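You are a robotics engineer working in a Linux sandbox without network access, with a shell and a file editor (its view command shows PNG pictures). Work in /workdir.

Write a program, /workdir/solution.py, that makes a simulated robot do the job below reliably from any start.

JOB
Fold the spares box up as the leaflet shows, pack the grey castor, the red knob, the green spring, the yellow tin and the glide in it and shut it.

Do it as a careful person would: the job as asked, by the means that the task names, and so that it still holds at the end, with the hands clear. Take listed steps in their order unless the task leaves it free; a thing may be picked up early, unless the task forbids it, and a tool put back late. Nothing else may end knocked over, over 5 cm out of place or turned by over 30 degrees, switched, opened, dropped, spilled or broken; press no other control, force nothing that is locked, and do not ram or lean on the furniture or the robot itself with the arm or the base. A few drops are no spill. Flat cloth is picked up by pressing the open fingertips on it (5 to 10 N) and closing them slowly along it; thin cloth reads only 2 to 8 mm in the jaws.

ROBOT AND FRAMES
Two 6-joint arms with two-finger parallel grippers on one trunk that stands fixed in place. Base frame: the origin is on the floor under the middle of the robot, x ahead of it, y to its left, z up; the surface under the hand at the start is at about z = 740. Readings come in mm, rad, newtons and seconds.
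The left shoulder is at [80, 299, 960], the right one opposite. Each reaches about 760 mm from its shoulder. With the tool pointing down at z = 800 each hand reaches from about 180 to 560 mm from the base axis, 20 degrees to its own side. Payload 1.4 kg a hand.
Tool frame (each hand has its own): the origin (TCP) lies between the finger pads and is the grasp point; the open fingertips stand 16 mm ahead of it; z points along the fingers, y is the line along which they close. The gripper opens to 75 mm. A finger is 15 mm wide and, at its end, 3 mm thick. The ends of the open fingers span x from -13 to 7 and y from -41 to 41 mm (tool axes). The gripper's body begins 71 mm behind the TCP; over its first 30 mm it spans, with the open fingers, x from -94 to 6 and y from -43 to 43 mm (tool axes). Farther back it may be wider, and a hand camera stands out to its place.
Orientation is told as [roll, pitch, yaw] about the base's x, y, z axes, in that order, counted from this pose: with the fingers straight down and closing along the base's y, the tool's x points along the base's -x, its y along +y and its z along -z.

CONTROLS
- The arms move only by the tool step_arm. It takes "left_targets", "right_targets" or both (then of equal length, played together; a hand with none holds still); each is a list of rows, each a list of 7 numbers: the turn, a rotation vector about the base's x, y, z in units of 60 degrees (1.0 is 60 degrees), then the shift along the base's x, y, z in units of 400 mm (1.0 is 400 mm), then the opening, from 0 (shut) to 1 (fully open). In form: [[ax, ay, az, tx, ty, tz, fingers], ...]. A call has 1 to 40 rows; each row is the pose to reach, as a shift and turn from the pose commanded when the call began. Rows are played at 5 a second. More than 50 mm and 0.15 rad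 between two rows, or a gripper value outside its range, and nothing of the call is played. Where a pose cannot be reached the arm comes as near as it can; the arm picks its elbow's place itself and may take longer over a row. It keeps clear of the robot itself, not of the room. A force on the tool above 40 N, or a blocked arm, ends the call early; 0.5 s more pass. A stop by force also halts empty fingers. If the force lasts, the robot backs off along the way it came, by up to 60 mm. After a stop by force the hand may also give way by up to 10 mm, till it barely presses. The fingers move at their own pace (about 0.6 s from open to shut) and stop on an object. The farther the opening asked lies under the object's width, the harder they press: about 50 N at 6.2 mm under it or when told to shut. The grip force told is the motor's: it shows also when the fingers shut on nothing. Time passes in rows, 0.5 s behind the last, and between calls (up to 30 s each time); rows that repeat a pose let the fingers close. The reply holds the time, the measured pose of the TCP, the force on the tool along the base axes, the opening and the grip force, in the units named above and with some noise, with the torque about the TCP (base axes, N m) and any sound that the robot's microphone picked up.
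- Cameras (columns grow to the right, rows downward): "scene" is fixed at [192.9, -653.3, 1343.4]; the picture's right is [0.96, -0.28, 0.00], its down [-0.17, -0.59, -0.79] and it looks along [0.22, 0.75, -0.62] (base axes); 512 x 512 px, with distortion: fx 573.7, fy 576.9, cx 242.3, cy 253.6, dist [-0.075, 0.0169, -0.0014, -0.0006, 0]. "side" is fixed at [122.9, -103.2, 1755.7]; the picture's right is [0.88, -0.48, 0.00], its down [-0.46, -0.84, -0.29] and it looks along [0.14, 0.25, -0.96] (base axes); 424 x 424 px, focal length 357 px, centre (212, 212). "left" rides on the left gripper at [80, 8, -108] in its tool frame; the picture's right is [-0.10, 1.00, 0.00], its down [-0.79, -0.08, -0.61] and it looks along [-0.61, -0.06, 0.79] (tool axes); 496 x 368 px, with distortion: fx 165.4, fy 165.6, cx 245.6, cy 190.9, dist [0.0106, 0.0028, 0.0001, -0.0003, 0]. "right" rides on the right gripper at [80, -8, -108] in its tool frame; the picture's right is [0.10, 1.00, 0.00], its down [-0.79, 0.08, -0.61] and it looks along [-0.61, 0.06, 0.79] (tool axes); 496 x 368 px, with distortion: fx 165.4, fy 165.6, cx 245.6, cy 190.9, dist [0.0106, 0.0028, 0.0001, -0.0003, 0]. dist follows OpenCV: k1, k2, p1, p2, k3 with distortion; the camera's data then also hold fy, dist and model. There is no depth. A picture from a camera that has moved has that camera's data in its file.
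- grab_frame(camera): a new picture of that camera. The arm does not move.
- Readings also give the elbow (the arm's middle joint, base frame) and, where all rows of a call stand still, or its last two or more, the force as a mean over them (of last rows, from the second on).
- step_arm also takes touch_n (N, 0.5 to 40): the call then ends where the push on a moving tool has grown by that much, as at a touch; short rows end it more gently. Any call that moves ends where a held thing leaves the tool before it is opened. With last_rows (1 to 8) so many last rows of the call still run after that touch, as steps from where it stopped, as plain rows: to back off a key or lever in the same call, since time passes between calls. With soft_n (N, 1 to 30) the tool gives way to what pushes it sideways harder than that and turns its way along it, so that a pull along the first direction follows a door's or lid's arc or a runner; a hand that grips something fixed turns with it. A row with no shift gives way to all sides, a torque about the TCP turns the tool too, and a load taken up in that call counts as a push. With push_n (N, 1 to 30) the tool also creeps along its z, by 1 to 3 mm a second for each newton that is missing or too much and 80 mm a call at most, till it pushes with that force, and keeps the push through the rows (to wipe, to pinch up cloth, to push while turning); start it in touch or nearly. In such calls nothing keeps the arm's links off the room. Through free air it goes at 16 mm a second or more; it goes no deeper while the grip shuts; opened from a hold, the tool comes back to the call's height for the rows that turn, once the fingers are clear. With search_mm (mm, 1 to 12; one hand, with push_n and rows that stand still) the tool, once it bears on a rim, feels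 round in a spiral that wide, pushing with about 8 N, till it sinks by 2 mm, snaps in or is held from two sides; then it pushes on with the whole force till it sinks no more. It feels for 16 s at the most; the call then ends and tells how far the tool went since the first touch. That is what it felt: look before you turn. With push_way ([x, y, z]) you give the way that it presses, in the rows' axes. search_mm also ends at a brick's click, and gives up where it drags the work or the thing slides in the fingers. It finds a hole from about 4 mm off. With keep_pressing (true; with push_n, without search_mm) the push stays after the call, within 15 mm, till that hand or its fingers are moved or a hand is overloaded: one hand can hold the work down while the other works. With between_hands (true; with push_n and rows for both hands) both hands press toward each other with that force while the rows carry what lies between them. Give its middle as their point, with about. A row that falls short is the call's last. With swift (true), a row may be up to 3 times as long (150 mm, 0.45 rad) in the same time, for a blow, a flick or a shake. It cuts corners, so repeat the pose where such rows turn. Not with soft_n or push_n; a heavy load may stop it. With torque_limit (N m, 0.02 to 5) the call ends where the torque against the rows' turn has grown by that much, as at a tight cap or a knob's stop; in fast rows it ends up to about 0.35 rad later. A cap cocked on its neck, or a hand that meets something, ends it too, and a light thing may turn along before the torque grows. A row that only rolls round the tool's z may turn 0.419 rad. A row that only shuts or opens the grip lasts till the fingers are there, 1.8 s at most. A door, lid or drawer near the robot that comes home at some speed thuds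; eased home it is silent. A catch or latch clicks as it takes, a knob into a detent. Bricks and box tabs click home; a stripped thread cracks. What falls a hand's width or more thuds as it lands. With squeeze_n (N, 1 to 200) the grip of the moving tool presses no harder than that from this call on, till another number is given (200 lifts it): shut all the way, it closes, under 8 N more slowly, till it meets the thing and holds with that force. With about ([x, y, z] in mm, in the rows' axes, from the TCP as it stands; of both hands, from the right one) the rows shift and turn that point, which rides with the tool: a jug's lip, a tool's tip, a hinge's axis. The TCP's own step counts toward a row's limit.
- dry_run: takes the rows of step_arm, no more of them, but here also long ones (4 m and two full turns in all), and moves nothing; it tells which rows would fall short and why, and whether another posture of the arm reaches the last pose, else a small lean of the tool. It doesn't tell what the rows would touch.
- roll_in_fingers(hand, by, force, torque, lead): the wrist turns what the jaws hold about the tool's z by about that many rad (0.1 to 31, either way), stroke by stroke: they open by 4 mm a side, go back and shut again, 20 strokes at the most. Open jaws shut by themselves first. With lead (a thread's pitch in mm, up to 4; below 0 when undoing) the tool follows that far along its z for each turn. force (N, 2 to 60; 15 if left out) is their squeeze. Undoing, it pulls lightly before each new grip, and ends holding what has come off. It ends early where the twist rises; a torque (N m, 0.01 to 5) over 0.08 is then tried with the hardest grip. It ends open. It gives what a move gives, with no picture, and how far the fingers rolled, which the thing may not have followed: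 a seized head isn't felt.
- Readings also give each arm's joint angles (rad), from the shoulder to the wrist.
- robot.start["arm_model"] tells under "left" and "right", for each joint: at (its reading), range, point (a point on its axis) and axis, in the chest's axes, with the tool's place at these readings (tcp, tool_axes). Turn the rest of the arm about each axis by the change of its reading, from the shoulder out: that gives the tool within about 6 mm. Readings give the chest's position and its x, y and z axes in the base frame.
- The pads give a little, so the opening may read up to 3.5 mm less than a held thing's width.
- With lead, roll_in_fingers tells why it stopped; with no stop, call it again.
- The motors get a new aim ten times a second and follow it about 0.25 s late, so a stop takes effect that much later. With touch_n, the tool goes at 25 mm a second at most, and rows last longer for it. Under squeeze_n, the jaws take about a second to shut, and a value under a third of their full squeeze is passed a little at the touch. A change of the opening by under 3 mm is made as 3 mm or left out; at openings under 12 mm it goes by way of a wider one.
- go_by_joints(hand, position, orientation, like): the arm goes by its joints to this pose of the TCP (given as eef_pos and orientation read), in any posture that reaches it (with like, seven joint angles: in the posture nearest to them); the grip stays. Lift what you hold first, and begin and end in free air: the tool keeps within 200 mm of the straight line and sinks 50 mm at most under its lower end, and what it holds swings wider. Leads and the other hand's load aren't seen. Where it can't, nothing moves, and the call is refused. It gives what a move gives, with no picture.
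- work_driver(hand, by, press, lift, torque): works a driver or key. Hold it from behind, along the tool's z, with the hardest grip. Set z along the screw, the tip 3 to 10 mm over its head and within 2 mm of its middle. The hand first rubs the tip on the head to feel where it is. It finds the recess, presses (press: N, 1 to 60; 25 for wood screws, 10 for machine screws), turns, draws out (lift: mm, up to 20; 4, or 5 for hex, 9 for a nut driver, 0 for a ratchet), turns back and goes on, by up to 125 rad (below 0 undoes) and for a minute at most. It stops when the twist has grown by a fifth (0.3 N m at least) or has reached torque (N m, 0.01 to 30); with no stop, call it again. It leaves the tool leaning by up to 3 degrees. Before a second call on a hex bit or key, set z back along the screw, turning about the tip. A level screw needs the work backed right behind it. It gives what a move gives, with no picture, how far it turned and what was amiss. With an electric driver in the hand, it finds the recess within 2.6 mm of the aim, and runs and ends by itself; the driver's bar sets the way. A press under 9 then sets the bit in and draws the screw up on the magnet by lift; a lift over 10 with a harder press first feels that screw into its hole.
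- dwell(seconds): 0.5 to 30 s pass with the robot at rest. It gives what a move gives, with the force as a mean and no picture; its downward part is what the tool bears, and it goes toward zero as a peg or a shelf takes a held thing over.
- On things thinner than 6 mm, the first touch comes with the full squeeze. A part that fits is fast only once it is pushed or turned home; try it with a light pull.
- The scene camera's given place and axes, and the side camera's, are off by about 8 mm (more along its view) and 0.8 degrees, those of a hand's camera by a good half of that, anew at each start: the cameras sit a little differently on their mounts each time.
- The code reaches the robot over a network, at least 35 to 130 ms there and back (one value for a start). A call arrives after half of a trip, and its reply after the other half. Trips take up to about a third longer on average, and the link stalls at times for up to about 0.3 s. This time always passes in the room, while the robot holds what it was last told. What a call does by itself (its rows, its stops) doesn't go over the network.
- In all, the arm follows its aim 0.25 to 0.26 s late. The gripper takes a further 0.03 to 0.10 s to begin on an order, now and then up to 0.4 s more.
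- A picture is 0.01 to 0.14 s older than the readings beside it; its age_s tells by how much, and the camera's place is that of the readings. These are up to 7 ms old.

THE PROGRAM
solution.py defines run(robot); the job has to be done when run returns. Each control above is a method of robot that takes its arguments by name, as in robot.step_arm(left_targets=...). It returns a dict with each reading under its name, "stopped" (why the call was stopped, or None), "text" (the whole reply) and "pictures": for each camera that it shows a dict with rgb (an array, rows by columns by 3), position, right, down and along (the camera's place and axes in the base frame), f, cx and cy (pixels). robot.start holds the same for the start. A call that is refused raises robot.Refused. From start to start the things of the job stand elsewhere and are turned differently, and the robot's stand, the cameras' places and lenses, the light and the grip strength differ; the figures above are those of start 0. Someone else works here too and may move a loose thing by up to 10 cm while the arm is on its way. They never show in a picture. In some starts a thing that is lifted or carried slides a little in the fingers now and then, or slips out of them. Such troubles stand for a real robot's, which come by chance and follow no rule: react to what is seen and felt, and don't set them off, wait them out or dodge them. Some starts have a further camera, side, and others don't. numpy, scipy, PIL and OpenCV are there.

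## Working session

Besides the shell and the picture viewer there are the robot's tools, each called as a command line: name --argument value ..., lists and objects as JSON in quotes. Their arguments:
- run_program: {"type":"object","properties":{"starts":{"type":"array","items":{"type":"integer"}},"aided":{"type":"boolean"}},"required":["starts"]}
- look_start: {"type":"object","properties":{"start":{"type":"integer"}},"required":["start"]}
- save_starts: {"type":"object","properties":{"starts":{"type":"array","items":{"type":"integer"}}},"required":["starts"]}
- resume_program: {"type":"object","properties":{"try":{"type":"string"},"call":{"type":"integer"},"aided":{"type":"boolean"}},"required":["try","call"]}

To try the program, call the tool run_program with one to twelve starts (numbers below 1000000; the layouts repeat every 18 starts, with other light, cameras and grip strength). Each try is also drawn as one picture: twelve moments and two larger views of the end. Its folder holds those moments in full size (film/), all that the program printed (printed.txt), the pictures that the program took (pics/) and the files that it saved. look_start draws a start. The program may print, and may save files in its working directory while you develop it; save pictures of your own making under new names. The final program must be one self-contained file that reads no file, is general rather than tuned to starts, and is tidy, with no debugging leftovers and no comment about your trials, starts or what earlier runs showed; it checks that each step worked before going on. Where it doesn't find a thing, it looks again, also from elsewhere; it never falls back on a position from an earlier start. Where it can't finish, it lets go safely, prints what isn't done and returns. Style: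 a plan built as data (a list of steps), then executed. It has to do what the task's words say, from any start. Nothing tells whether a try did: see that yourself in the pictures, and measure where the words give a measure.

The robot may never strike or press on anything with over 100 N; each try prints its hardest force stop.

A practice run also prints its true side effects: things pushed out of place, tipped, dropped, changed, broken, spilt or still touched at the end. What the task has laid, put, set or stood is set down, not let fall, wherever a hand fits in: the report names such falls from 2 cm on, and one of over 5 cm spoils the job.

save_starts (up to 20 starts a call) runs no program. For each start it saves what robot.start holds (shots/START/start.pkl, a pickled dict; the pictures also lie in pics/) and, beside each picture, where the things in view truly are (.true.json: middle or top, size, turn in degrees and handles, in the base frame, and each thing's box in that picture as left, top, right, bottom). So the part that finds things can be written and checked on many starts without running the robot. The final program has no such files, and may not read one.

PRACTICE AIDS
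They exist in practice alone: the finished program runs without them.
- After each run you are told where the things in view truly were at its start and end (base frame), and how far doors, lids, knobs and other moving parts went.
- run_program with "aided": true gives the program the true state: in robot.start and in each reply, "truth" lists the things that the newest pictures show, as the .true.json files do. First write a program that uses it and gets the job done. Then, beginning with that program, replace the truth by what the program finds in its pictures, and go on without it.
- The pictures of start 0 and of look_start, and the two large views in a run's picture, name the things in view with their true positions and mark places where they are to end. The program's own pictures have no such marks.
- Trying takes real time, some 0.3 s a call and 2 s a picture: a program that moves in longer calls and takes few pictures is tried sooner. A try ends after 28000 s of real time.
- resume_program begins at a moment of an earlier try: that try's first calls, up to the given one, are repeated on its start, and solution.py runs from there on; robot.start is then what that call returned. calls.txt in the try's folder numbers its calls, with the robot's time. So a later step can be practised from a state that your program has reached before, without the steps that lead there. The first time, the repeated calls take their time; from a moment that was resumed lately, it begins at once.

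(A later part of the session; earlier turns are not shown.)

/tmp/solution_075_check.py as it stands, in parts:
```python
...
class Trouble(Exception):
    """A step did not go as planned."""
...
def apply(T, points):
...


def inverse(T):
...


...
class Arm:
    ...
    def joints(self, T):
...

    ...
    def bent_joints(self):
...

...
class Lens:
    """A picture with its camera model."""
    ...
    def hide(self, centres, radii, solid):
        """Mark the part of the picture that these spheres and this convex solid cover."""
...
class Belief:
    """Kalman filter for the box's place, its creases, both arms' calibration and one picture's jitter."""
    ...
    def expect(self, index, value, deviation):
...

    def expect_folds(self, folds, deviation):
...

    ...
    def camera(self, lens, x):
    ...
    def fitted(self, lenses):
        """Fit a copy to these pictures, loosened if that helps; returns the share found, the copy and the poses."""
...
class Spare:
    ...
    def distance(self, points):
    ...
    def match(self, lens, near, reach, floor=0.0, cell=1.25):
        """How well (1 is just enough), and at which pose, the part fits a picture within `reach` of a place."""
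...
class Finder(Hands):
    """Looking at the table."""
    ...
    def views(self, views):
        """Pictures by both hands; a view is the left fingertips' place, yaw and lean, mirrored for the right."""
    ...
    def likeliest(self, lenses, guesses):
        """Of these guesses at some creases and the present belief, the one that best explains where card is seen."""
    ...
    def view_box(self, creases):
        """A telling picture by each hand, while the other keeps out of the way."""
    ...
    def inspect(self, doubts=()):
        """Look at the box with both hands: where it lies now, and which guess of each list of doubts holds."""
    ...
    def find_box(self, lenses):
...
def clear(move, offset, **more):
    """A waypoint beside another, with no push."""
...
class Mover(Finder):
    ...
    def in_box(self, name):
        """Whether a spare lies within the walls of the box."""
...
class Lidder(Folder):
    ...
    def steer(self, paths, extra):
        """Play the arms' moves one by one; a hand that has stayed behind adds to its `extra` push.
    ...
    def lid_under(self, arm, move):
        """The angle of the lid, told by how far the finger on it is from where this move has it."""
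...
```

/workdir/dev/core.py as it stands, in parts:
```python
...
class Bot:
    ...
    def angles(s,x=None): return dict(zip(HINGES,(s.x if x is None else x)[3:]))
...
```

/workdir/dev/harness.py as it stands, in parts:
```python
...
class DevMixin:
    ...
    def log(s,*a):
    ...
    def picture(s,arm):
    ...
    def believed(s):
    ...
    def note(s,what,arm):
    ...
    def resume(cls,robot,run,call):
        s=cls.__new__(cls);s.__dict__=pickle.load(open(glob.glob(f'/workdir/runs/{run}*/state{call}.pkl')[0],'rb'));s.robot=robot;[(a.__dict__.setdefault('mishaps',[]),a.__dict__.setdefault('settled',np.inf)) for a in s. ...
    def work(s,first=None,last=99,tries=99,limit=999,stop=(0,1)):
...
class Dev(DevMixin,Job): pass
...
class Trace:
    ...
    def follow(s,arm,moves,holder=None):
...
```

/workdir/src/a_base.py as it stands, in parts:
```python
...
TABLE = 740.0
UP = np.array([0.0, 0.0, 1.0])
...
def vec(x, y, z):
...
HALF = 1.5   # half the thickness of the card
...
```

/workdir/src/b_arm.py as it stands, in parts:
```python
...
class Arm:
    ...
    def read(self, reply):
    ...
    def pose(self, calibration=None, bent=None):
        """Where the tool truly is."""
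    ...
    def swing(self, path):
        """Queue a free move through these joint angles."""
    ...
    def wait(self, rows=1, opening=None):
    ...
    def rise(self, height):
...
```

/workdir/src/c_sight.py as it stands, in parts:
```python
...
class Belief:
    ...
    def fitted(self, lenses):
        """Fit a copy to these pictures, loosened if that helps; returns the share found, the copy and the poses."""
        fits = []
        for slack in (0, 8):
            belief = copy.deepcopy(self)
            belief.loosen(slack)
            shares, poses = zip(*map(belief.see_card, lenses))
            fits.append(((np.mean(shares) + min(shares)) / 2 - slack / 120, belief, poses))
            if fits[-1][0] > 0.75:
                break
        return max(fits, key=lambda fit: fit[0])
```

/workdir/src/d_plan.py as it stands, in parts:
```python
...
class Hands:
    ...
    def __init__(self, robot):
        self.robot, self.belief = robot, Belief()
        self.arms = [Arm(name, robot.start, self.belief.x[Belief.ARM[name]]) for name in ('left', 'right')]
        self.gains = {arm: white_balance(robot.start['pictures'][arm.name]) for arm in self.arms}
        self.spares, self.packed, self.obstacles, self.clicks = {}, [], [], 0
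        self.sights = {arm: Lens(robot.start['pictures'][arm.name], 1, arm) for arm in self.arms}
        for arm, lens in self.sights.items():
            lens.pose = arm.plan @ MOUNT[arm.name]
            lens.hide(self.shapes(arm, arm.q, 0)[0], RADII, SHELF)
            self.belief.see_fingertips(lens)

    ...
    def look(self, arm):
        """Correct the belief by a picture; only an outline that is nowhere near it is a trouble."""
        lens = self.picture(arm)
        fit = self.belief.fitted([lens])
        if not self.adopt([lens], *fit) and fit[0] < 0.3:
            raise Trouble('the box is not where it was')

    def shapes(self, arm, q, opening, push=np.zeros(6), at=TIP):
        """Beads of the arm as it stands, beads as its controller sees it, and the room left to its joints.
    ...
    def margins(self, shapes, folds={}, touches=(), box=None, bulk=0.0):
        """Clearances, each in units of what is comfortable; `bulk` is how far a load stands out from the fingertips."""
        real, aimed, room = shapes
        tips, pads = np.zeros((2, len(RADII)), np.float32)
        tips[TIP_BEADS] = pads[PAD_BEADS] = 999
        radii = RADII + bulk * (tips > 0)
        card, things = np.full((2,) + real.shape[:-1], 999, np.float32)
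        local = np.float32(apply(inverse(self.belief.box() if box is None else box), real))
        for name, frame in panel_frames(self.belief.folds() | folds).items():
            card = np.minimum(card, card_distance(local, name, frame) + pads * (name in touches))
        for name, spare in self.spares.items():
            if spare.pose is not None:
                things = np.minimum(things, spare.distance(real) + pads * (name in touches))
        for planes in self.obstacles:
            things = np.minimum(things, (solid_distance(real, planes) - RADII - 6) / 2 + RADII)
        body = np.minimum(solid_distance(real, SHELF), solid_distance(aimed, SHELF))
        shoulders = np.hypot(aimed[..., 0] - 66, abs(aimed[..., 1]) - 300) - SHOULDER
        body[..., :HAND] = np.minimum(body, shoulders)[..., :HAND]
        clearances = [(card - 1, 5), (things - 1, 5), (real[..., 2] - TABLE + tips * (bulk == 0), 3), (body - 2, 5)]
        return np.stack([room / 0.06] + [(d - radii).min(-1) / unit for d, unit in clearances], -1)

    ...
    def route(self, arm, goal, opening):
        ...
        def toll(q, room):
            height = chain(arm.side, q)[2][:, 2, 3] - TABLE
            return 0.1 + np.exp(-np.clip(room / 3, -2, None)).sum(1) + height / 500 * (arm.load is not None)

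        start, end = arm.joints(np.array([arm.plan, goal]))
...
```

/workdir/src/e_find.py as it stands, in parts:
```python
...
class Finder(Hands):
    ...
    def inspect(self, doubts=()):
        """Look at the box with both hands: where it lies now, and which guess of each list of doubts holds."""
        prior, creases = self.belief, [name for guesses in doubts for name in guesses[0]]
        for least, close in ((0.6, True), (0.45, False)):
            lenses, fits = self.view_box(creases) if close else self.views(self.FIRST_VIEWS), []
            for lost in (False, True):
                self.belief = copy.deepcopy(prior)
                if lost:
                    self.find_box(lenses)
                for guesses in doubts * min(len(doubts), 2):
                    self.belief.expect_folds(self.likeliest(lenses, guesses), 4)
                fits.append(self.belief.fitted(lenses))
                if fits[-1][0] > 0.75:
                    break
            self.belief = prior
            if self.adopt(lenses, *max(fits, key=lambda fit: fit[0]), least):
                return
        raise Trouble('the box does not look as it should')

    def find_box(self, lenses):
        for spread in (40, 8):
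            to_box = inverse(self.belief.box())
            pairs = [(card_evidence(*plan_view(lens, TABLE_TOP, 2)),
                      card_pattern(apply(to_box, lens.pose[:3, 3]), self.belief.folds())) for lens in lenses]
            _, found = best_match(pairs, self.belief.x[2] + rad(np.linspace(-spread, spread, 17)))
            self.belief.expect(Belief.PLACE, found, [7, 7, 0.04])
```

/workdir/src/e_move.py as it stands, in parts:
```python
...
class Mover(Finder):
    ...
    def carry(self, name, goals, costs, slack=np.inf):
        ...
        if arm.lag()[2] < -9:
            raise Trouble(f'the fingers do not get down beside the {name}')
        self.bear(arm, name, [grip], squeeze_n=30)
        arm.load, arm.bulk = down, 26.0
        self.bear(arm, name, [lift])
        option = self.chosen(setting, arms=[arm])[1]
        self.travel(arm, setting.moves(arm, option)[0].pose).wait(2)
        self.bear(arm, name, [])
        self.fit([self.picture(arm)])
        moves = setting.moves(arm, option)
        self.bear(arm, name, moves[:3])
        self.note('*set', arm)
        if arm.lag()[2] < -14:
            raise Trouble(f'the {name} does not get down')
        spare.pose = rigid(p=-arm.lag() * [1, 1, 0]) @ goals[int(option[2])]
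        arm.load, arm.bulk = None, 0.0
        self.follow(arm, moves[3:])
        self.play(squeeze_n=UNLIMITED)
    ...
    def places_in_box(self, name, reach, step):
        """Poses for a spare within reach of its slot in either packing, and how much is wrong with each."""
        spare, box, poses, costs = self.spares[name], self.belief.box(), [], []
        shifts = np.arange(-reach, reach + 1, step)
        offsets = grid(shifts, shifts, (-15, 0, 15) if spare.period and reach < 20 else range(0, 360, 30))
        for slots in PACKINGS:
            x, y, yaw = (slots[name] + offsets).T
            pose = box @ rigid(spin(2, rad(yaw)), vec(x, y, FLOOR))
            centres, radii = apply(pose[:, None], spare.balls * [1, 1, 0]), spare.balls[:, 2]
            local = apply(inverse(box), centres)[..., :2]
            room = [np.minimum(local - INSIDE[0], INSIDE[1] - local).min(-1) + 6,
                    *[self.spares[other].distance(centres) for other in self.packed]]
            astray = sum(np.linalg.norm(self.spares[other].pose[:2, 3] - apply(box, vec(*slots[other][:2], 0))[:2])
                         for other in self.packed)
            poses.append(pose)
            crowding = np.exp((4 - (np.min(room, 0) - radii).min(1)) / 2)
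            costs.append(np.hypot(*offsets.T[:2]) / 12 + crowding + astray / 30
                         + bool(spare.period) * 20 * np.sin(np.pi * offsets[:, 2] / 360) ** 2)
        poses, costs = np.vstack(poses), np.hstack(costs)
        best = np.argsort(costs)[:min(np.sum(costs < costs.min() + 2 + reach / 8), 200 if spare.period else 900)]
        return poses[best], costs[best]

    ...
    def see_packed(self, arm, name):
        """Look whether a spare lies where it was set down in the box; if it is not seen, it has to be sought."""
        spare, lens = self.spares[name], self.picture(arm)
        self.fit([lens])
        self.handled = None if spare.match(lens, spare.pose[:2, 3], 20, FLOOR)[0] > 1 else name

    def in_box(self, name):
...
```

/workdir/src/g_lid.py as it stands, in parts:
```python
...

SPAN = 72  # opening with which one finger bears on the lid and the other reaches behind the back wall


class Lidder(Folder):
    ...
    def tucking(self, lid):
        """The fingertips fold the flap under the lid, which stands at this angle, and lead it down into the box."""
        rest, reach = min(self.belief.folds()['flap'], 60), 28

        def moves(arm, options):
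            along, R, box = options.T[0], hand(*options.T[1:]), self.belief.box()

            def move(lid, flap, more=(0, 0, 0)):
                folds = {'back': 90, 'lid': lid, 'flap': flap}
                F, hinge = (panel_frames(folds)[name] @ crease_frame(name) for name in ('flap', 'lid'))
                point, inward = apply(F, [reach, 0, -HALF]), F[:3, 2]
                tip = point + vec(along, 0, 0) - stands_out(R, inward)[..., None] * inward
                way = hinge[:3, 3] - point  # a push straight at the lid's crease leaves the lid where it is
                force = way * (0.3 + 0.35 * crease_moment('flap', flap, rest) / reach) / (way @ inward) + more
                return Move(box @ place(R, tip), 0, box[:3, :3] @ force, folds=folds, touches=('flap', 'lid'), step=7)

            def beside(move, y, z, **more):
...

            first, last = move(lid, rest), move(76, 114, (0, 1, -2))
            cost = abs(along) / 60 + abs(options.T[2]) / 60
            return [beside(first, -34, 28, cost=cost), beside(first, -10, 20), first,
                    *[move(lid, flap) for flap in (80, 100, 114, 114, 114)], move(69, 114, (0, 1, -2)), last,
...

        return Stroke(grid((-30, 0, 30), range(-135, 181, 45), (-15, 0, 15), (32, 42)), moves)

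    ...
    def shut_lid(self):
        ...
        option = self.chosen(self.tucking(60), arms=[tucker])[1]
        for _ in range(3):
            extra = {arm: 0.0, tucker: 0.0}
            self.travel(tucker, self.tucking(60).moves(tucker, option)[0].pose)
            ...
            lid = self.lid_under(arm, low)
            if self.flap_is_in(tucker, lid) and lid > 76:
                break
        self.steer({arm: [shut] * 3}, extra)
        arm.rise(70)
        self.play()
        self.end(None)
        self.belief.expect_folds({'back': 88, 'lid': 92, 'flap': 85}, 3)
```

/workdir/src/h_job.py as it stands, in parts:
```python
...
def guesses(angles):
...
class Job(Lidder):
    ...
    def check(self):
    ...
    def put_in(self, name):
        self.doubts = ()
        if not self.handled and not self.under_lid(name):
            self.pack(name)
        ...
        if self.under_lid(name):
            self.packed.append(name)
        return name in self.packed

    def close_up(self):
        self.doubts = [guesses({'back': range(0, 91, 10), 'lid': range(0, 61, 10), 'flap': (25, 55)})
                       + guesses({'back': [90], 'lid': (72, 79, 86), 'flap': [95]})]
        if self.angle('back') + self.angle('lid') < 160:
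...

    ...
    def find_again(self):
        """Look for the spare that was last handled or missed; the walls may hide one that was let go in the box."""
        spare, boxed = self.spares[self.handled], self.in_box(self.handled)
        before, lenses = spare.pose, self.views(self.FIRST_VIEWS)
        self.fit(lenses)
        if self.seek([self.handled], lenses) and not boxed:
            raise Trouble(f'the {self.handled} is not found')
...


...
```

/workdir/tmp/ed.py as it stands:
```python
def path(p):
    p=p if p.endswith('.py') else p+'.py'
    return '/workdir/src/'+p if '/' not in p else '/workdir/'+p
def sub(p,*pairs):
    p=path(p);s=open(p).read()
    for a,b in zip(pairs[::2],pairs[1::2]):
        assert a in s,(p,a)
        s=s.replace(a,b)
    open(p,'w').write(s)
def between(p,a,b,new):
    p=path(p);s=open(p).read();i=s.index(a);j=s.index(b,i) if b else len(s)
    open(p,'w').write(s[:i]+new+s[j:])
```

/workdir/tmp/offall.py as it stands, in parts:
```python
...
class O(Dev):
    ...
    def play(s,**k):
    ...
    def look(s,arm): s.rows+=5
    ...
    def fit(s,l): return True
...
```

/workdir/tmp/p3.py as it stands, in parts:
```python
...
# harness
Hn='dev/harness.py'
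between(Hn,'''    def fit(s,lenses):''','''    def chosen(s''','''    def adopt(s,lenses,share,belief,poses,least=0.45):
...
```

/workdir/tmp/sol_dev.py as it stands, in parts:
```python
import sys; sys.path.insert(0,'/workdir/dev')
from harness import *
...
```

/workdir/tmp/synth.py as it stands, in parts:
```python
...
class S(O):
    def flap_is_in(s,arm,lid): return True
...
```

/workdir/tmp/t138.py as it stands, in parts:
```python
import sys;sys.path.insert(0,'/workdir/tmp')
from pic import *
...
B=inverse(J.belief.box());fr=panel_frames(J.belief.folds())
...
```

```bash
cd /workdir/tmp; export OMP_NUM_THREADS=1 OPENBLAS_NUM_THREADS=1; cat > /tmp/e1.py <<'EOF'
import sys; sys.path.insert(0,'/workdir/tmp')
from ed import *
sub('g_lid',
"cost = abs(along) / 60 + abs(options.T[2]) / 60\n","cost = abs(along) / 60 + abs(options.T[2]) / 60 + (options.T[3] - 32) / 5\n",
"(-15, 0, 15), (32, 42)), moves)","(-15, 0, 15), (32, 37, 42)), moves)",
"""        for _ in range(3):
            extra =""","""        for last in (False, False, True):
            extra =""",
"""            if self.flap_is_in(tucker, lid) and lid > 76:
                break
        self.steer({arm: [shut] * 3}, extra)
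        arm.rise(70)
        self.play()
        self.end(None)
        self.belief.expect_folds({'back': 88, 'lid': 92, 'flap': 85}, 3)
""","""            if self.flap_is_in(tucker, lid) and lid > 76 or last:
                self.steer({arm: [shut] * 3}, extra)
                if self.lid_under(arm, shut) > 86:
                    break
        self.leave_lid(arm, moves)

    def leave_lid(self, arm, swing):
        \"\"\"Take the hand off the lid; if that springs up under it, the hand goes back the way it came.\"\"\"
        arm.rise(70).wait(2)
        self.play()
        self.belief.expect_folds(SHUT_BOX, 3)
        sprung = [{'lid': lid, 'flap': 60} for lid in (30, 45, 60)]
        if self.likeliest([self.picture(self.other(arm))], sprung)['lid'] < 70:
            self.note('*sprung', arm)
            self.follow(arm, [clear(move, 0 * UP) for move in swing[::-1]])
            self.play()
            self.belief.expect_folds({'back': 45, 'lid': 35, 'flap': 60}, 8)
        self.end(None)
""",
"reaches behind the back wall\n","reaches behind the back wall\nSHUT_BOX = {'back': 88, 'lid': 92, 'flap': 85}\n")
sub('h_job',
"""+ guesses({'back': [90], 'lid': (72, 79, 86), 'flap': [95]})]""","""+ guesses({'back': [90], 'lid': (72, 79, 86), 'flap': [95]}) + [SHUT_BOX]]""",
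"""        self.doubts = ()
        if not self.handled and""","""        if not self.handled and""",
"self.packed.append(name)","self.packed[name] = self.belief.box()",
"""        spare, boxed = self.spares[self.handled], self.in_box(self.handled)
        before, lenses = spare.pose, self.views(self.FIRST_VIEWS)
        self.fit(lenses)
""","""        spare, lenses = self.spares[self.handled], self.views(self.FIRST_VIEWS)
        if not self.fit(lenses):
            self.check()
        before, boxed = spare.pose, self.in_box(self.handled)
""")
sub('d_plan',
"self.spares, self.packed, self.obstacles, self.clicks = {}, [], [], 0\n","self.spares, self.obstacles, self.clicks = {}, [], 0\n        self.packed = {}  # for each packed spare, where the box stood when it went in\n",
"""            raise Trouble('the box is not where it was')
""","""            raise Trouble('the box is not where it was')
        return lens
""",
"""                things = np.minimum(things, spare.distance(real) + pads""","""                points = apply(self.packed[name], local) if name in self.packed else real
                things = np.minimum(things, spare.distance(points) + pads""",
"""            return 0.1 + np.exp(-np.clip(room / 3, -2, None)).sum(1) + height / 500 * (arm.load is not None)
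""","""            near, grazing = np.exp(-np.clip(room / 3, -2, None)), np.exp(-np.clip(room[:, 1:3] / 1.2, -1, None))
            return 0.1 + near.sum(1) + 6 * grazing.sum(1) + height / 500 * (arm.load is not None)
""")
sub('e_move',
"""        self.fit([self.picture(arm)])
        moves = setting""","""        if goals[0, 2, 3] > TABLE + HALF:
            self.look(arm)
        else:  # beside the box, little of it may be in view
            self.fit([self.picture(arm)])
        moves = setting""",
"""            centres, radii = apply(pose[:, None], spare.balls * [1, 1, 0]), spare.balls[:, 2]
            local = apply(inverse(box), centres)[..., :2]
            room = [np.minimum(local - INSIDE[0], INSIDE[1] - local).min(-1) + 6,
                    *[self.spares[other].distance(centres) for other in self.packed]]
            astray = sum(np.linalg.norm(self.spares[other].pose[:2, 3] - apply(box, vec(*slots[other][:2], 0))[:2])
                         for other in self.packed)
""","""            centres, radii = apply(inverse(box) @ pose[:, None], spare.balls * [1, 1, 0]), spare.balls[:, 2]
            room = [np.minimum(centres[..., :2] - INSIDE[0], INSIDE[1] - centres[..., :2]).min(-1) + 6,
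                    *[self.spares[other].distance(apply(then, centres)) for other, then in self.packed.items()]]
            astray = sum(np.linalg.norm(self.spares[other].pose[:2, 3] - apply(then, vec(*slots[other][:2], 0))[:2])
                         for other, then in self.packed.items())
""",
"""        spare, lens = self.spares[name], self.picture(arm)
        self.fit([lens])
        self.handled = None if spare.match(lens, spare.pose[:2, 3], 20, FLOOR)[0] > 1 else name
""","""        spare, self.handled = self.spares[name], name
        if spare.match(self.look(arm), spare.pose[:2, 3], 20, FLOOR)[0] > 1:
            self.handled = None
""")
sub('e_find',
"""        for least, close in ((0.6, True), (0.45, False)):
            lenses, fits = self.view_box(creases) if close else self.views(self.FIRST_VIEWS), []
            for lost in (False, True):
                self.belief = copy.deepcopy(prior)
                if lost:
                    self.find_box(lenses)
""","""        shapes = [(guesses[k * len(guesses) // 4], 0.75) for guesses in doubts[:1] for k in range(4)]
        for least, close in ((0.6, True), (0.45, False)):
            lenses, fits = self.view_box(creases) if close else self.views(self.FIRST_VIEWS), []
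            for shape, enough in [(None, 0.75), ({}, least), *shapes]:
                self.belief = copy.deepcopy(prior)
                if shape is not None:
                    self.find_box(lenses, shape)
""",
"""                if fits[-1][0] > 0.75:
                    break
""","""                if max(fit[0] for fit in fits) > enough:
                    break
""",
"""    def find_box(self, lenses):
""","""    def find_box(self, lenses, shape):
        \"\"\"Seek the box all over the table, with some of its creases taken to be at these angles.\"\"\"
        for name, angle in shape.items():
            self.belief.expect_folds({name: angle}, 4)
""")
sub('dev/harness.py',
"s.belief.__dict__.setdefault('tips',{n:([],[]) for n in Belief.ARM});return s","s.belief.__dict__.setdefault('tips',{n:([],[]) for n in Belief.ARM});s.packed=s.packed if isinstance(s.packed,dict) else {n:s.belief.box() for n in s.packed};return s")
EOF
python3 /tmp/e1.py; python3 t138.py; grep -n "packed" ../src/*.py offall.py offpack.py | cut -c1-170; grep -n "def rise" -A8 ../src/b_arm.py
# share stats at set-down and see_packed
python3 - <<'EOF'
import glob,re
import numpy as np
A=[];B=[];C=[]
for f in glob.glob('/workdir/runs/0[67]*/log.txt'):
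    L=open(f).read().split('\n');step=0
    for i,l in enumerate(L):
        m=re.search(r'===== (\d+)',l)
        if m: step=int(m[1])
        m=re.search(r'fit (True|False) \[([\d, ]+)\] ([\d.-]+)',l)
        if not m: continue
        nxt=L[i+1:i+5]
        if 'inbox' in L[i+1]: B.append((float(m[3]),f[14:28]))
        elif any('choose setting' in x for x in L[max(0,i-4):i]) and any('inbox' in x for x in L[i:i+8]): A.append((float(m[3]),f[14:28]))
        if m[2].count(',')>=3 and step>0: C.append((float(m[3]),f[14:28]))
for X in (A,B,C): print(len(X),sorted(X)[:10])
EOF
```

```text
404 -53 -0.7 Lbe=91 Lfe=91 Lside=90 Lwing=92 Rbe=87 Rfe=86 Rside=90 Rwing=89 back=39 flap=59 front=90 inner=90 lid=9 top=89
639 plan_carry glide left [ 0. 20.] 56 0.1s
639 choose setting 1.87 left [ 0. 20.  1.] None 0.0s
leg 4
leg 4
leg 6
[ 48 271 231] flap 55 [ 7.9  9.8 22.6 67.6 25.9 58.5]
[ 48 250 231] flap 37 [ 7.7  6.6 22.3 67.7 25.8 57.6]
[ 48 228 231] flap 25 [ 7.4  4.2 22.1 67.6 25.6 56.4]
[ 47 206 230] flap 24 [ 7.2  3.3 22.1 67.6 25.5 54. ]
[ 44 183 230] flap 24 [ 6.9  3.4 22.1 67.4 25.3 51.4]
leg 9
[ 39 158 216] flap 21 [ 7.5  3.2 21.7 62.8 25.1 49.4]
[ 32 134 202] flap 42 [ 8.1  5.9 21.3 58.1 24.9 46.5]
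[ 24 110 188] right wing 64 [ 8.6  9.9 21.  53.4 24.7 42.5]
[-22  16 129] left back ear 69 [10.9 11.3 11.9 33.8 23.6 28.2]
[-38  -7 114] left side 53 [11.4  9.8  8.9 28.8 23.3 25.7]
[-55 -29  99] left side 30 [12.   5.3  6.6 23.8 23.  23.6]
[ 98 214 185]
../src/d_plan.py:57:        self.packed = {}  # for each packed spare, where the box stood when it went in
../src/d_plan.py:171:                points = apply(self.packed[name], local) if name in self.packed else real
../src/e_find.py:107:    """A part to be packed: its coloured convex pieces, painted in this order, and where it lies."""
../src/e_move.py:205:                if name not in self.packed and (spare.distance(points).min(1) < room).any()]
../src/e_move.py:421:                    *[self.spares[other].distance(apply(then, centres)) for other, then in self.packed.items()]]
../src/e_move.py:423:                         for other, then in self.packed.items())
../src/e_move.py:437:                return self.see_packed(self.carry(name, *self.places_in_box(name, reach, step), slack), name)
../src/e_move.py:445:    def see_packed(self, arm, name):
../src/h_job.py:140:            self.packed[name] = self.belief.box()
../src/h_job.py:141:        return name in self.packed
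offall.py:18:    def see_packed(s,*a): pass
204:    def rise(self, height):
205-        return self.go(self.plan).go(shift(0, 0, height) @ self.plan)
206-
207-
208-def beads(a, b, n):
209-    return np.linspace(a, b, n)
210-
211-
212-def finger_beads():
60 [(0.11, '078_start138/l'), (0.55, '078_start139/l'), (0.55, '078_start142/l'), (0.56, '078_start139/l'), (0.57, '078_start135/l'), (0.58, '078_start137/l'), (0.62, '078_start129/l'), (0.63, '078_start132/l'), (0.67, '078_start129/l'), (0.67, '078_start134/l')]
60 [(0.12, '078_start138/l'), (0.58, '078_start132/l'), (0.58, '078_start142/l'), (0.59, '078_start135/l'), (0.6, '078_start129/l'), (0.61, '078_start139/l'), (0.63, '078_start139/l'), (0.65, '078_start137/l'), (0.66, '078_start127/l'), (0.67, '078_start140/l')]
144 [(0.05, '078_start138/l'), (0.11, '068_start66/lo'), (0.12, '068_start66/lo'), (0.13, '078_start132/l'), (0.14, '078_start138/l'), (0.15, '068_start58/lo'), (0.17, '067_start43/lo'), (0.17, '068_start58/lo'), (0.17, '068_start66/lo'), (0.17, '068_start66/lo')]
```

```bash
cd /workdir/tmp; export OMP_NUM_THREADS=1 OPENBLAS_NUM_THREADS=1; ls ../runs/078_start132/*.pkl ../runs/078_start138/*.pkl | sed 's/.*runs.//' | tr '\n' ' '; grep -n "" ../runs/078_start138/log.txt | sed -n '/pack the glide/,$p' | cut -c1-200 | head -50; cat > t132.py <<'EOF'
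import sys;sys.path.insert(0,'/workdir/tmp')
from pic import *
def lens(J,run,c):
    p=picture(run,c);arm=[a for a in J.arms if a.name==p['cam']][0]
    l=Lens(p,J.gains[arm],arm);arm.told=l.pose@inverse(MOUNT[arm.name]);arm.push=np.zeros(6);l.bent=arm.bent_joints();l.pose=J.belief.camera(l,J.belief.x)
    l.hide(J.shapes(arm,arm.joints(arm.pose()),0)[0],RADII,SHELF);l.n=c
    return l
doubts=[guesses({'back': range(0, 91, 10), 'lid': range(0, 61, 10), 'flap': (25, 55)})+ guesses({'back': [90], 'lid': (72, 79, 86), 'flap': [95]}) + [SHUT_BOX]]
os.chdir('/tmp')
for run,st,sets,shut in (('078_start132',701,[((822,825),(828,829,832,833,836,837)),((848,852),(855,856,859,860))],1),('078_start138',639,[((689,692),())],0)):
  for pair,far in sets:
    J=Dev.resume(None,run,st);J.echo='only'
    if shut: J.belief.expect(Belief.PLACE,[404,-55,0.01],[3,3,.02]);J.belief.expect_folds(SHUT_BOX,3)
    J.view_box=lambda creases:[lens(J,run,c) for c in pair]
    J.views=lambda v:[lens(J,run,c) for c in far or pair]
    t=time.time()
    try: Finder.inspect(J,doubts)
    except Trouble as e: print(e)
    print(run,pair,J.believed(),round(time.time()-t))
EOF
python3 t132.py
```

```text
078_start132/state0.pkl 078_start132/state228.pkl 078_start132/state241.pkl 078_start132/state342.pkl 078_start132/state36.pkl 078_start132/state385.pkl 078_start132/state502.pkl 078_start132/state550.pkl 078_start132/state590.pkl 078_start132/state605.pkl 078_start132/state619.pkl 078_start132/state648.pkl 078_start132/state663.pkl 078_start132/state701.pkl 078_start132/state940.pkl 078_start138/state0.pkl 078_start138/state163.pkl 078_start138/state190.pkl 078_start138/state24.pkl 078_start138/state291.pkl 078_start138/state343.pkl 078_start138/state463.pkl 078_start138/state511.pkl 078_start138/state551.pkl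 078_start138/state582.pkl 078_start138/state596.pkl 078_start138/state624.pkl 078_start138/state639.pkl 078_start138/state678.pkl 078_start138/state771.pkl 506:639 ===== 12 pack the glide t=1326 real=2057
507:639 plan_carry glide left [ 0. 20.] 56 0.1s
508:641   fit True [641] 0.80 d [0. 0. 0.]
509:641   score 1.63
510:641   sight glide 1.8 [563 353]/0 true [560 352 760]/163 tilt 0
511:643   fit True [643] 0.80 d [0. 0. 0.]
512:643   score 1.64
513:643   sight glide 0.0 [563 353]/0 true [560 352 760]/163 tilt 0
514:644 down [157 408  24] plan [156 408  21] w45.7 [0 0 0] F [ 0  1 -2] 
515:645 !! stopped in row 1 (left hand): the held thing left the tool; the commanded pose is now the  ('left', array([ 0, -1,  0]), [-0.11, 0.91, 0.0, 1.32, 0.55, 1.53, -0.11])
516:646   load 9.8
517:647   load 9.8
518:647 choose setting 1.87 left [ 0. 20.  1.] None 0.0s
519:648   load 9.8
520:649   fit False [649] 0.11 d [0. 0. 0.]
521:650   load 9.8
522:652 *set [-55 -28  32] plan [-55 -29  24] w9.8 [ 0  0 -2] F [ 0 -2 -7] 394 -163 17.0 back=90 Lbe=90 Lwing=92 Lside=90 lid=37 Rbe=90 Rwing=88 Rside=89
523:654   settle left [-2  3 -6] 0.017
524:654   fit False [654] 0.12 d [0. 0. 0.]
525:654   inbox glide 0.77 [348 -78]/-91 true [346 -75 760]/73 tilt 0
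526:657   settle left [ 1 -2  2] 0.008
527:658   settle right [-2  0  0] 0.004
528:661   settle left [ 0 -1  0] 0.001
529:662   settle right [ 0 -1  0] 0.003
530:665   settle left [0 0 1] 0.002
531:666   settle right [0 1 0] 0.001
532:666   fit False [657, 658, 661, 662, 665, 666] 0.05 d [0. 0. 0.]
533:670   settle right [0 0 0] 0.001
534:678   fit False [669, 670, 673, 674, 677, 678] 0.14 d [0. 0. 0.]
535:678 ===== 13 shut the lid t=1422 real=2248
536:678 room 1 404,-53,-1:0.7 0s
537:678 choose swinging_lid 0.74 left [  0. -90. -42.   0.] [  0. -71. -90.   0.  32.] 0.1s
538:680   fit False [680] 0.09 d [0. 0. 0.]
539:680 TROUBLE the box is not where it was ['close_up:149', 'shut_lid:155', 'begin:86', 'look:144']
540:687   view right 125 [-80  80 206] -45 0.9s
541:690   view left 125 [-80  80 206] -45 0.6s
542:692   fit False [689, 692] 0.17 d [0. 0. 0.]
543:704   fit True [695, 696, 699, 700, 703, 704] 0.90 d [  -1.4 -129.1   21.6]
544:704 B 402 -182 20.9 Lbe=91 Lfe=91 Lside=90 Lwing=92 Rbe=88 Rfe=86 Rside=89 Rwing=89 back=36 flap=61 front=89 inner=90 lid=14 top=89
545:706 T 403 -182 21.0 inner=90 Lbe=88 Lwing=92 Lside=90 lid=15 flap=60 Rwing=88 top=89
546:706 room 1 402,-182,21:0.8 0s
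547:706 choose swinging_lid 0.84 left [  0. -90. -42.   0.] [  0. -71. -90.   0.  32.] 0.1s
548:708   fit True [708] 0.98 d [-0.2  0.3 -0. ]
549:709 hold [ -3 -70  61] plan [  0 -71  61] w0.0 [  0   0 -11] F [  2   0 -11] 
550:712   fit True [712] 0.76 d [ 0.6 -3.5 -0.4]
551:714 choose tucking 0.72 right [ 0.  0. 15. 32.] None 0.0s
552:717 #steer [50] [  0  25 103] plan [ 0 31 95] w72.1 [ 0 -2 -2] F [ 2 -6 -3] 404 -184 21.0 back=90 Lbe=90 Lwing=92 lid=50 flap=59 Rbe=90 Rwing=88 top=89
553:719 #steer [58] [ 0 22 96] plan [ 0 24 89] w72.1 [ 0 -2 -3] F [ 2 -6 -4] 405 -186 21.0 back=90 Lbe=90 Lwing=92 lid=55 flap=59 Rbe=90 Rwing=88 top=89
554:721 #steer [58] [ 0 21 94] plan [ 0 24 89] w72.1 [ 0 -2 -4] F [ 0  0 -3] 405 -186 21.0 back=90 Lbe=90 Lwing=92 lid=57 flap=59 Rbe=90 Rwing=88 top=89
555:723 #steer [58] [ 1 21 92] plan [ 0 24 89] w72.1 [ 0 -3 -4] F [ 1 -3 -4] 405 -186 21.0 back=90 front=90 inner=90 Lbe=90 lid=58 flap=64 Rbe=90 top=89
701   fit False [822, 825] 0.41 d [0. 0. 0.]
701   fit False [828, 829, 832, 833, 836, 837] 0.43 d [0. 0. 0.]
the box does not look as it should
078_start132 (822, 825) 404 -55 0.6 Lbe=91 Lfe=91 Lside=91 Lwing=89 Rbe=86 Rfe=87 Rside=91 Rwing=92 back=88 flap=85 front=89 inner=90 lid=92 top=90 33
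701   fit False [848, 852] 0.29 d [0. 0. 0.]
701   fit True [855, 856, 859, 860] 0.63 d [  49.7 -138.5    7.7]
078_start132 (848, 852) 454 -193 8.3 Lbe=91 Lfe=91 Lside=91 Lwing=89 Rbe=86 Rfe=87 Rside=91 Rwing=92 back=2 flap=59 front=89 inner=90 lid=46 top=90 26
639   fit False [689, 692] 0.17 d [0. 0. 0.]
639   fit False [689, 692] 0.17 d [0. 0. 0.]
the box does not look as it should
078_start138 (689, 692) 404 -53 -0.7 Lbe=91 Lfe=91 Lside=90 Lwing=92 Rbe=87 Rfe=86 Rside=90 Rwing=89 back=39 flap=59 front=90 inner=90 lid=9 top=89 16
```

```bash
cd /workdir/tmp; export OMP_NUM_THREADS=1 OPENBLAS_NUM_THREADS=1; cat > t132b.py <<'EOF'
exec(open('/workdir/tmp/t132.py').read().split('for run,st')[0])
run='078_start132'
for far in ((828,829,832,833,836,837),(822,825)):
  J=Dev.resume(None,run,701);J.echo='only'
  J.belief.expect(Belief.PLACE,[404,-55,0.01],[3,3,.02]);J.belief.expect_folds(SHUT_BOX,3)
  prior=J.belief;L=[lens(J,run,c) for c in far]
  g=doubts[0]
  for shape in [{},*[g[k*len(g)//4] for k in range(4)],{'back':0,'lid':32,'flap':70}]:
    J.belief=copy.deepcopy(prior);t=time.time()
    J.find_box(L,shape);a=I(J.belief.x[:3]*[1,1,57.3]);k=J.likeliest(L,g);J.belief.expect_folds(k,4)
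    s,b,_=J.belief.fitted(L)
    print(shape,a,k,round(s,2),I(b.x[:3]*[1,1,57.3]),round(time.time()-t,1))
EOF
python3 t132b.py; python3 pp.py 078_start132:828,829,832,833,836,837 420 3
```

```text
{} [428 -36 -10] {'back': np.float64(70.0), 'lid': np.float64(0.0), 'flap': np.float64(25.0)} 0.12 [430 -37 -11] 4.6
{'back': np.float64(0.0), 'lid': np.float64(0.0), 'flap': np.float64(25.0)} [ 412 -164   -6] {'back': np.float64(0.0), 'lid': np.float64(50.0), 'flap': np.float64(55.0)} 0.43 [ 412 -163   -5] 4.5
{'back': np.float64(20.0), 'lid': np.float64(40.0), 'flap': np.float64(25.0)} [ 416 -104   -6] {'back': np.float64(50.0), 'lid': np.float64(0.0), 'flap': np.float64(25.0)} 0.18 [ 416 -118   -5] 4.4
{'back': np.float64(50.0), 'lid': np.float64(10.0), 'flap': np.float64(25.0)} [420 -88  -5] {'back': np.float64(50.0), 'lid': np.float64(10.0), 'flap': np.float64(25.0)} 0.16 [420 -89  -6] 4.3
{'back': np.float64(70.0), 'lid': np.float64(50.0), 'flap': np.float64(25.0)} [424 -20   7] {'back': np.float64(60.0), 'lid': np.float64(60.0), 'flap': np.float64(55.0)} 0.09 [425 -18   6] 4.3
{'back': 0, 'lid': 32, 'flap': 70} [ 412 -164   -7] {'back': np.float64(0.0), 'lid': np.float64(50.0), 'flap': np.float64(55.0)} 0.44 [ 412 -163   -5] 4.3
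{} [416 -56 -10] {'back': np.float64(60.0), 'lid': np.float64(0.0), 'flap': np.float64(25.0)} 0.13 [412 -56  -9] 1.5
{'back': np.float64(0.0), 'lid': np.float64(0.0), 'flap': np.float64(25.0)} [ 408 -156   -5] {'back': np.float64(30.0), 'lid': np.float64(10.0), 'flap': np.float64(25.0)} 0.32 [ 406 -164    0] 1.4
{'back': np.float64(20.0), 'lid': np.float64(40.0), 'flap': np.float64(25.0)} [ 404 -164    2] {'back': np.float64(20.0), 'lid': np.float64(40.0), 'flap': np.float64(55.0)} 0.41 [ 405 -166    2] 1.4
{'back': np.float64(50.0), 'lid': np.float64(10.0), 'flap': np.float64(25.0)} [404 -68   0] {'back': np.float64(70.0), 'lid': np.float64(20.0), 'flap': np.float64(25.0)} 0.13 [405 -71  -1] 1.4
{'back': np.float64(70.0), 'lid': np.float64(50.0), 'flap': np.float64(25.0)} [420 -16  29] {'back': np.float64(90.0), 'lid': np.float64(10.0), 'flap': np.float64(25.0)} 0.17 [419  -7  28] 1.4
{'back': 0, 'lid': 32, 'flap': 70} [ 408 -160   -6] {'back': np.float64(20.0), 'lid': np.float64(20.0), 'flap': np.float64(25.0)} 0.47 [ 409 -161   -5] 1.3
```

View /workdir/tmp/m.jpg

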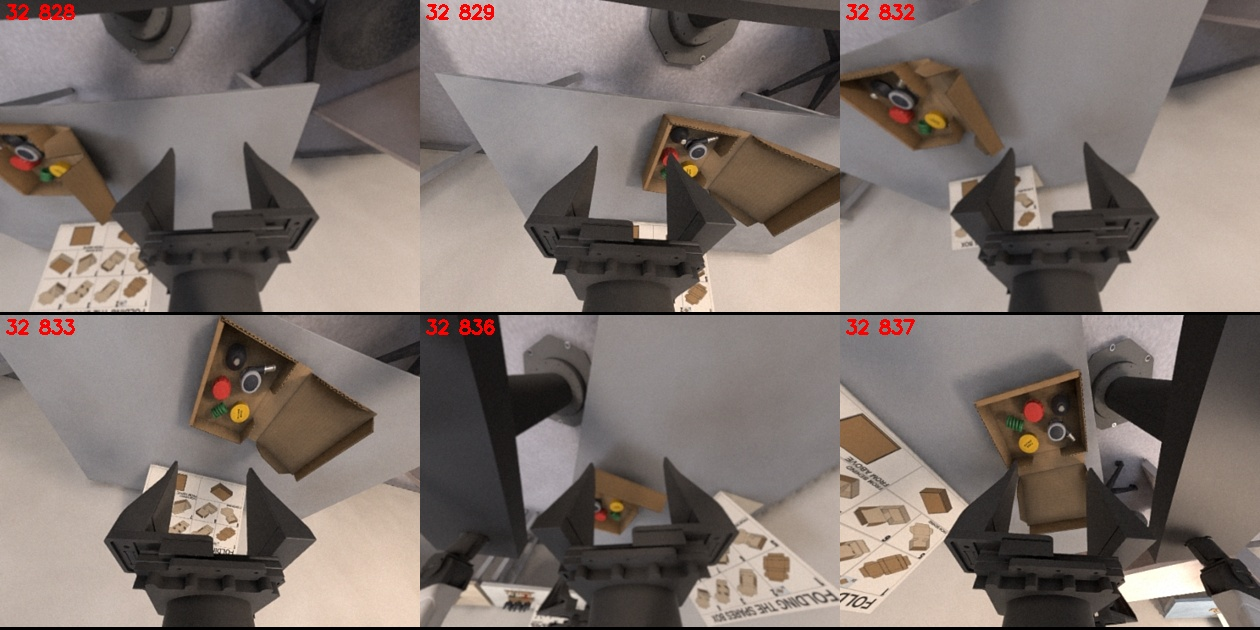

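```bash
cd /workdir; cat tmp/sol_dev.py; cat > solution.py <<'EOF'
import sys; sys.path.insert(0,'/workdir/dev')
from harness import *
class X(Dev):
    def tucking(s,lid):
        st=super().tucking(lid)
        return replace(st,options=st.options[st.options[:,3]==42])
@brief
def run(robot):
    J=X.resume(robot,'078_start132',701);J.work(limit=12,tries=2)
EOF
```

```text
import sys; sys.path.insert(0,'/workdir/dev')
from harness import *
@brief
def run(robot):
    if robot.start['time_s']>1:
        J=Dev.resume(robot,'067_start50',611);J.work(first=13,last=13,tries=1)
    else:
        Dev(robot).work(limit=62)
```

resume_program --try "078_start132" --call 701 --aided true

```text
start 132: the program ran to its end; ended at 1655 s after 133 calls; force stops 1, the hardest at 40 N; side effects: none; picture: runs/079_start132/film.png
truly, at the start (base frame, mm): spares box middle [499.0, -163.0, 741.0], turned -2.0 degrees; grey castor middle [400.0, -400.0, 760.0], turned -85.0 degrees; spares box inside top [499.0, -161.0, 743.0], turned -2.0 degrees; red knob middle [696.0, -206.0, 756.0], turned 164.0 degrees; green spring middle [550.0, -446.0, 753.0], turned -159.0 degrees; yellow tin middle [391.0, 208.0, 751.0], turned -20.0 degrees; glide middle [525.0, 245.0, 760.0], turned -133.0 degrees; spares box left front ear middle [373.0, -261.0, 741.0], turned to -0.0 degrees (shut 90.0, open 0.0); spares box left side middle [376.0, -159.0, 741.0], turned to 0.0 degrees (shut 90.0, open 0.0); grey castor wheels middle [377.0, -402.0, 760.0], turned to -0.0 degrees (shut 0.0, open 360.0); spares box front wall middle [496.0, -266.0, 741.0], turned to -0.0 degrees (shut 90.0, open 0.0); spares box wall top middle [495.0, -296.0, 741.0], turned to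 -0.0 degrees (shut 90.0, open 0.0); spares box inner wall middle [494.0, -325.0, 741.0], turned to -0.0 degrees (shut 90.0, open 0.0); spares box left lid wing middle [393.0, 45.0, 741.0], turned to 0.0 degrees (shut 90.0, open 0.0); spares box left back ear middle [379.0, -56.0, 741.0], turned to 0.0 degrees (shut 90.0, open 0.0); spares box back wall middle [502.0, -59.0, 741.0], turned to -0.0 degrees (shut 90.0, open 0.0)
truly, at the end (base frame, mm): spares box middle [423.0, -54.0, 741.0], turned 13.0 degrees; grey castor middle [366.0, -25.0, 763.0], turned 40.0 degrees; spares box inside top [423.0, -52.0, 743.0], turned 13.0 degrees; red knob middle [428.0, -84.0, 759.0], turned 147.0 degrees; green spring middle [474.0, -55.0, 756.0], turned 69.0 degrees; yellow tin middle [447.0, -9.0, 754.0], turned 39.0 degrees; glide middle [369.0, -81.0, 763.0], turned 167.0 degrees; spares box left front ear middle [375.0, -141.0, 768.0], turned to 89.6 degrees (shut 90.0, open 0.0); spares box wall top middle [440.0, -125.0, 795.0], turned to 89.5 degrees (shut 90.0, open 0.0); spares box front wall middle [441.0, -129.0, 768.0], turned to 89.5 degrees (shut 90.0, open 0.0); spares box inner wall middle [439.0, -122.0, 768.0], turned to 89.7 degrees (shut 90.0, open 0.0); spares box left side middle [329.0, -76.0, 768.0], turned to 90.1 degrees (shut 90.0, open 0.0); spares box lid middle [404.0, 30.0, 851.0], turned to 56.5 degrees (shut 90.0, open 0.0); spares box left lid wing middle [318.0, -11.0, 848.0], turned to 88.3 degrees (shut 90.0, open 0.0); spares box right front ear middle [505.0, -110.0, 768.0], turned to 89.6 degrees (shut 90.0, open 0.0); spares box lid flap middle [414.0, -14.0, 912.0], turned to 88.0 degrees (shut 90.0, open 0.0)
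truly, parts that move: spares box left front ear turns from 90 (shut) to 0 (open) degrees: -0 at the start, -78.6 to 161.7 on the way, 89.6 at the end; spares box left side turns from 90 (shut) to 0 (open) degrees: 0 at the start, 0 to 161.2 on the way, 90.1 at the end; grey castor wheels turns from 0 (shut) to 360 (open) degrees: -0 at the start, -2.5 to 0.1 on the way, -2.5 at the end; spares box front wall turns from 90 (shut) to 0 (open) degrees: -0 at the start, -0.1 to 90.5 on the way, 89.5 at the end; spares box wall top turns from 90 (shut) to 0 (open) degrees: -0 at the start, -0 to 98.3 on the way, 89.5 at the end; spares box inner wall turns from 90 (shut) to 0 (open) degrees: -0 at the start, -0.4 to 108.9 on the way, 89.7 at the end; spares box left lid wing turns from 90 (shut) to 0 (open) degrees: 0 at the start, 0 to 171.8 on the way, 88.3 at the end; spares box left back ear turns from 90 (shut) to 0 (open) degrees: 0 at the start, -78.6 to 162.4 on the way, 88.3 at the end
failed at 13 shut the lid
```

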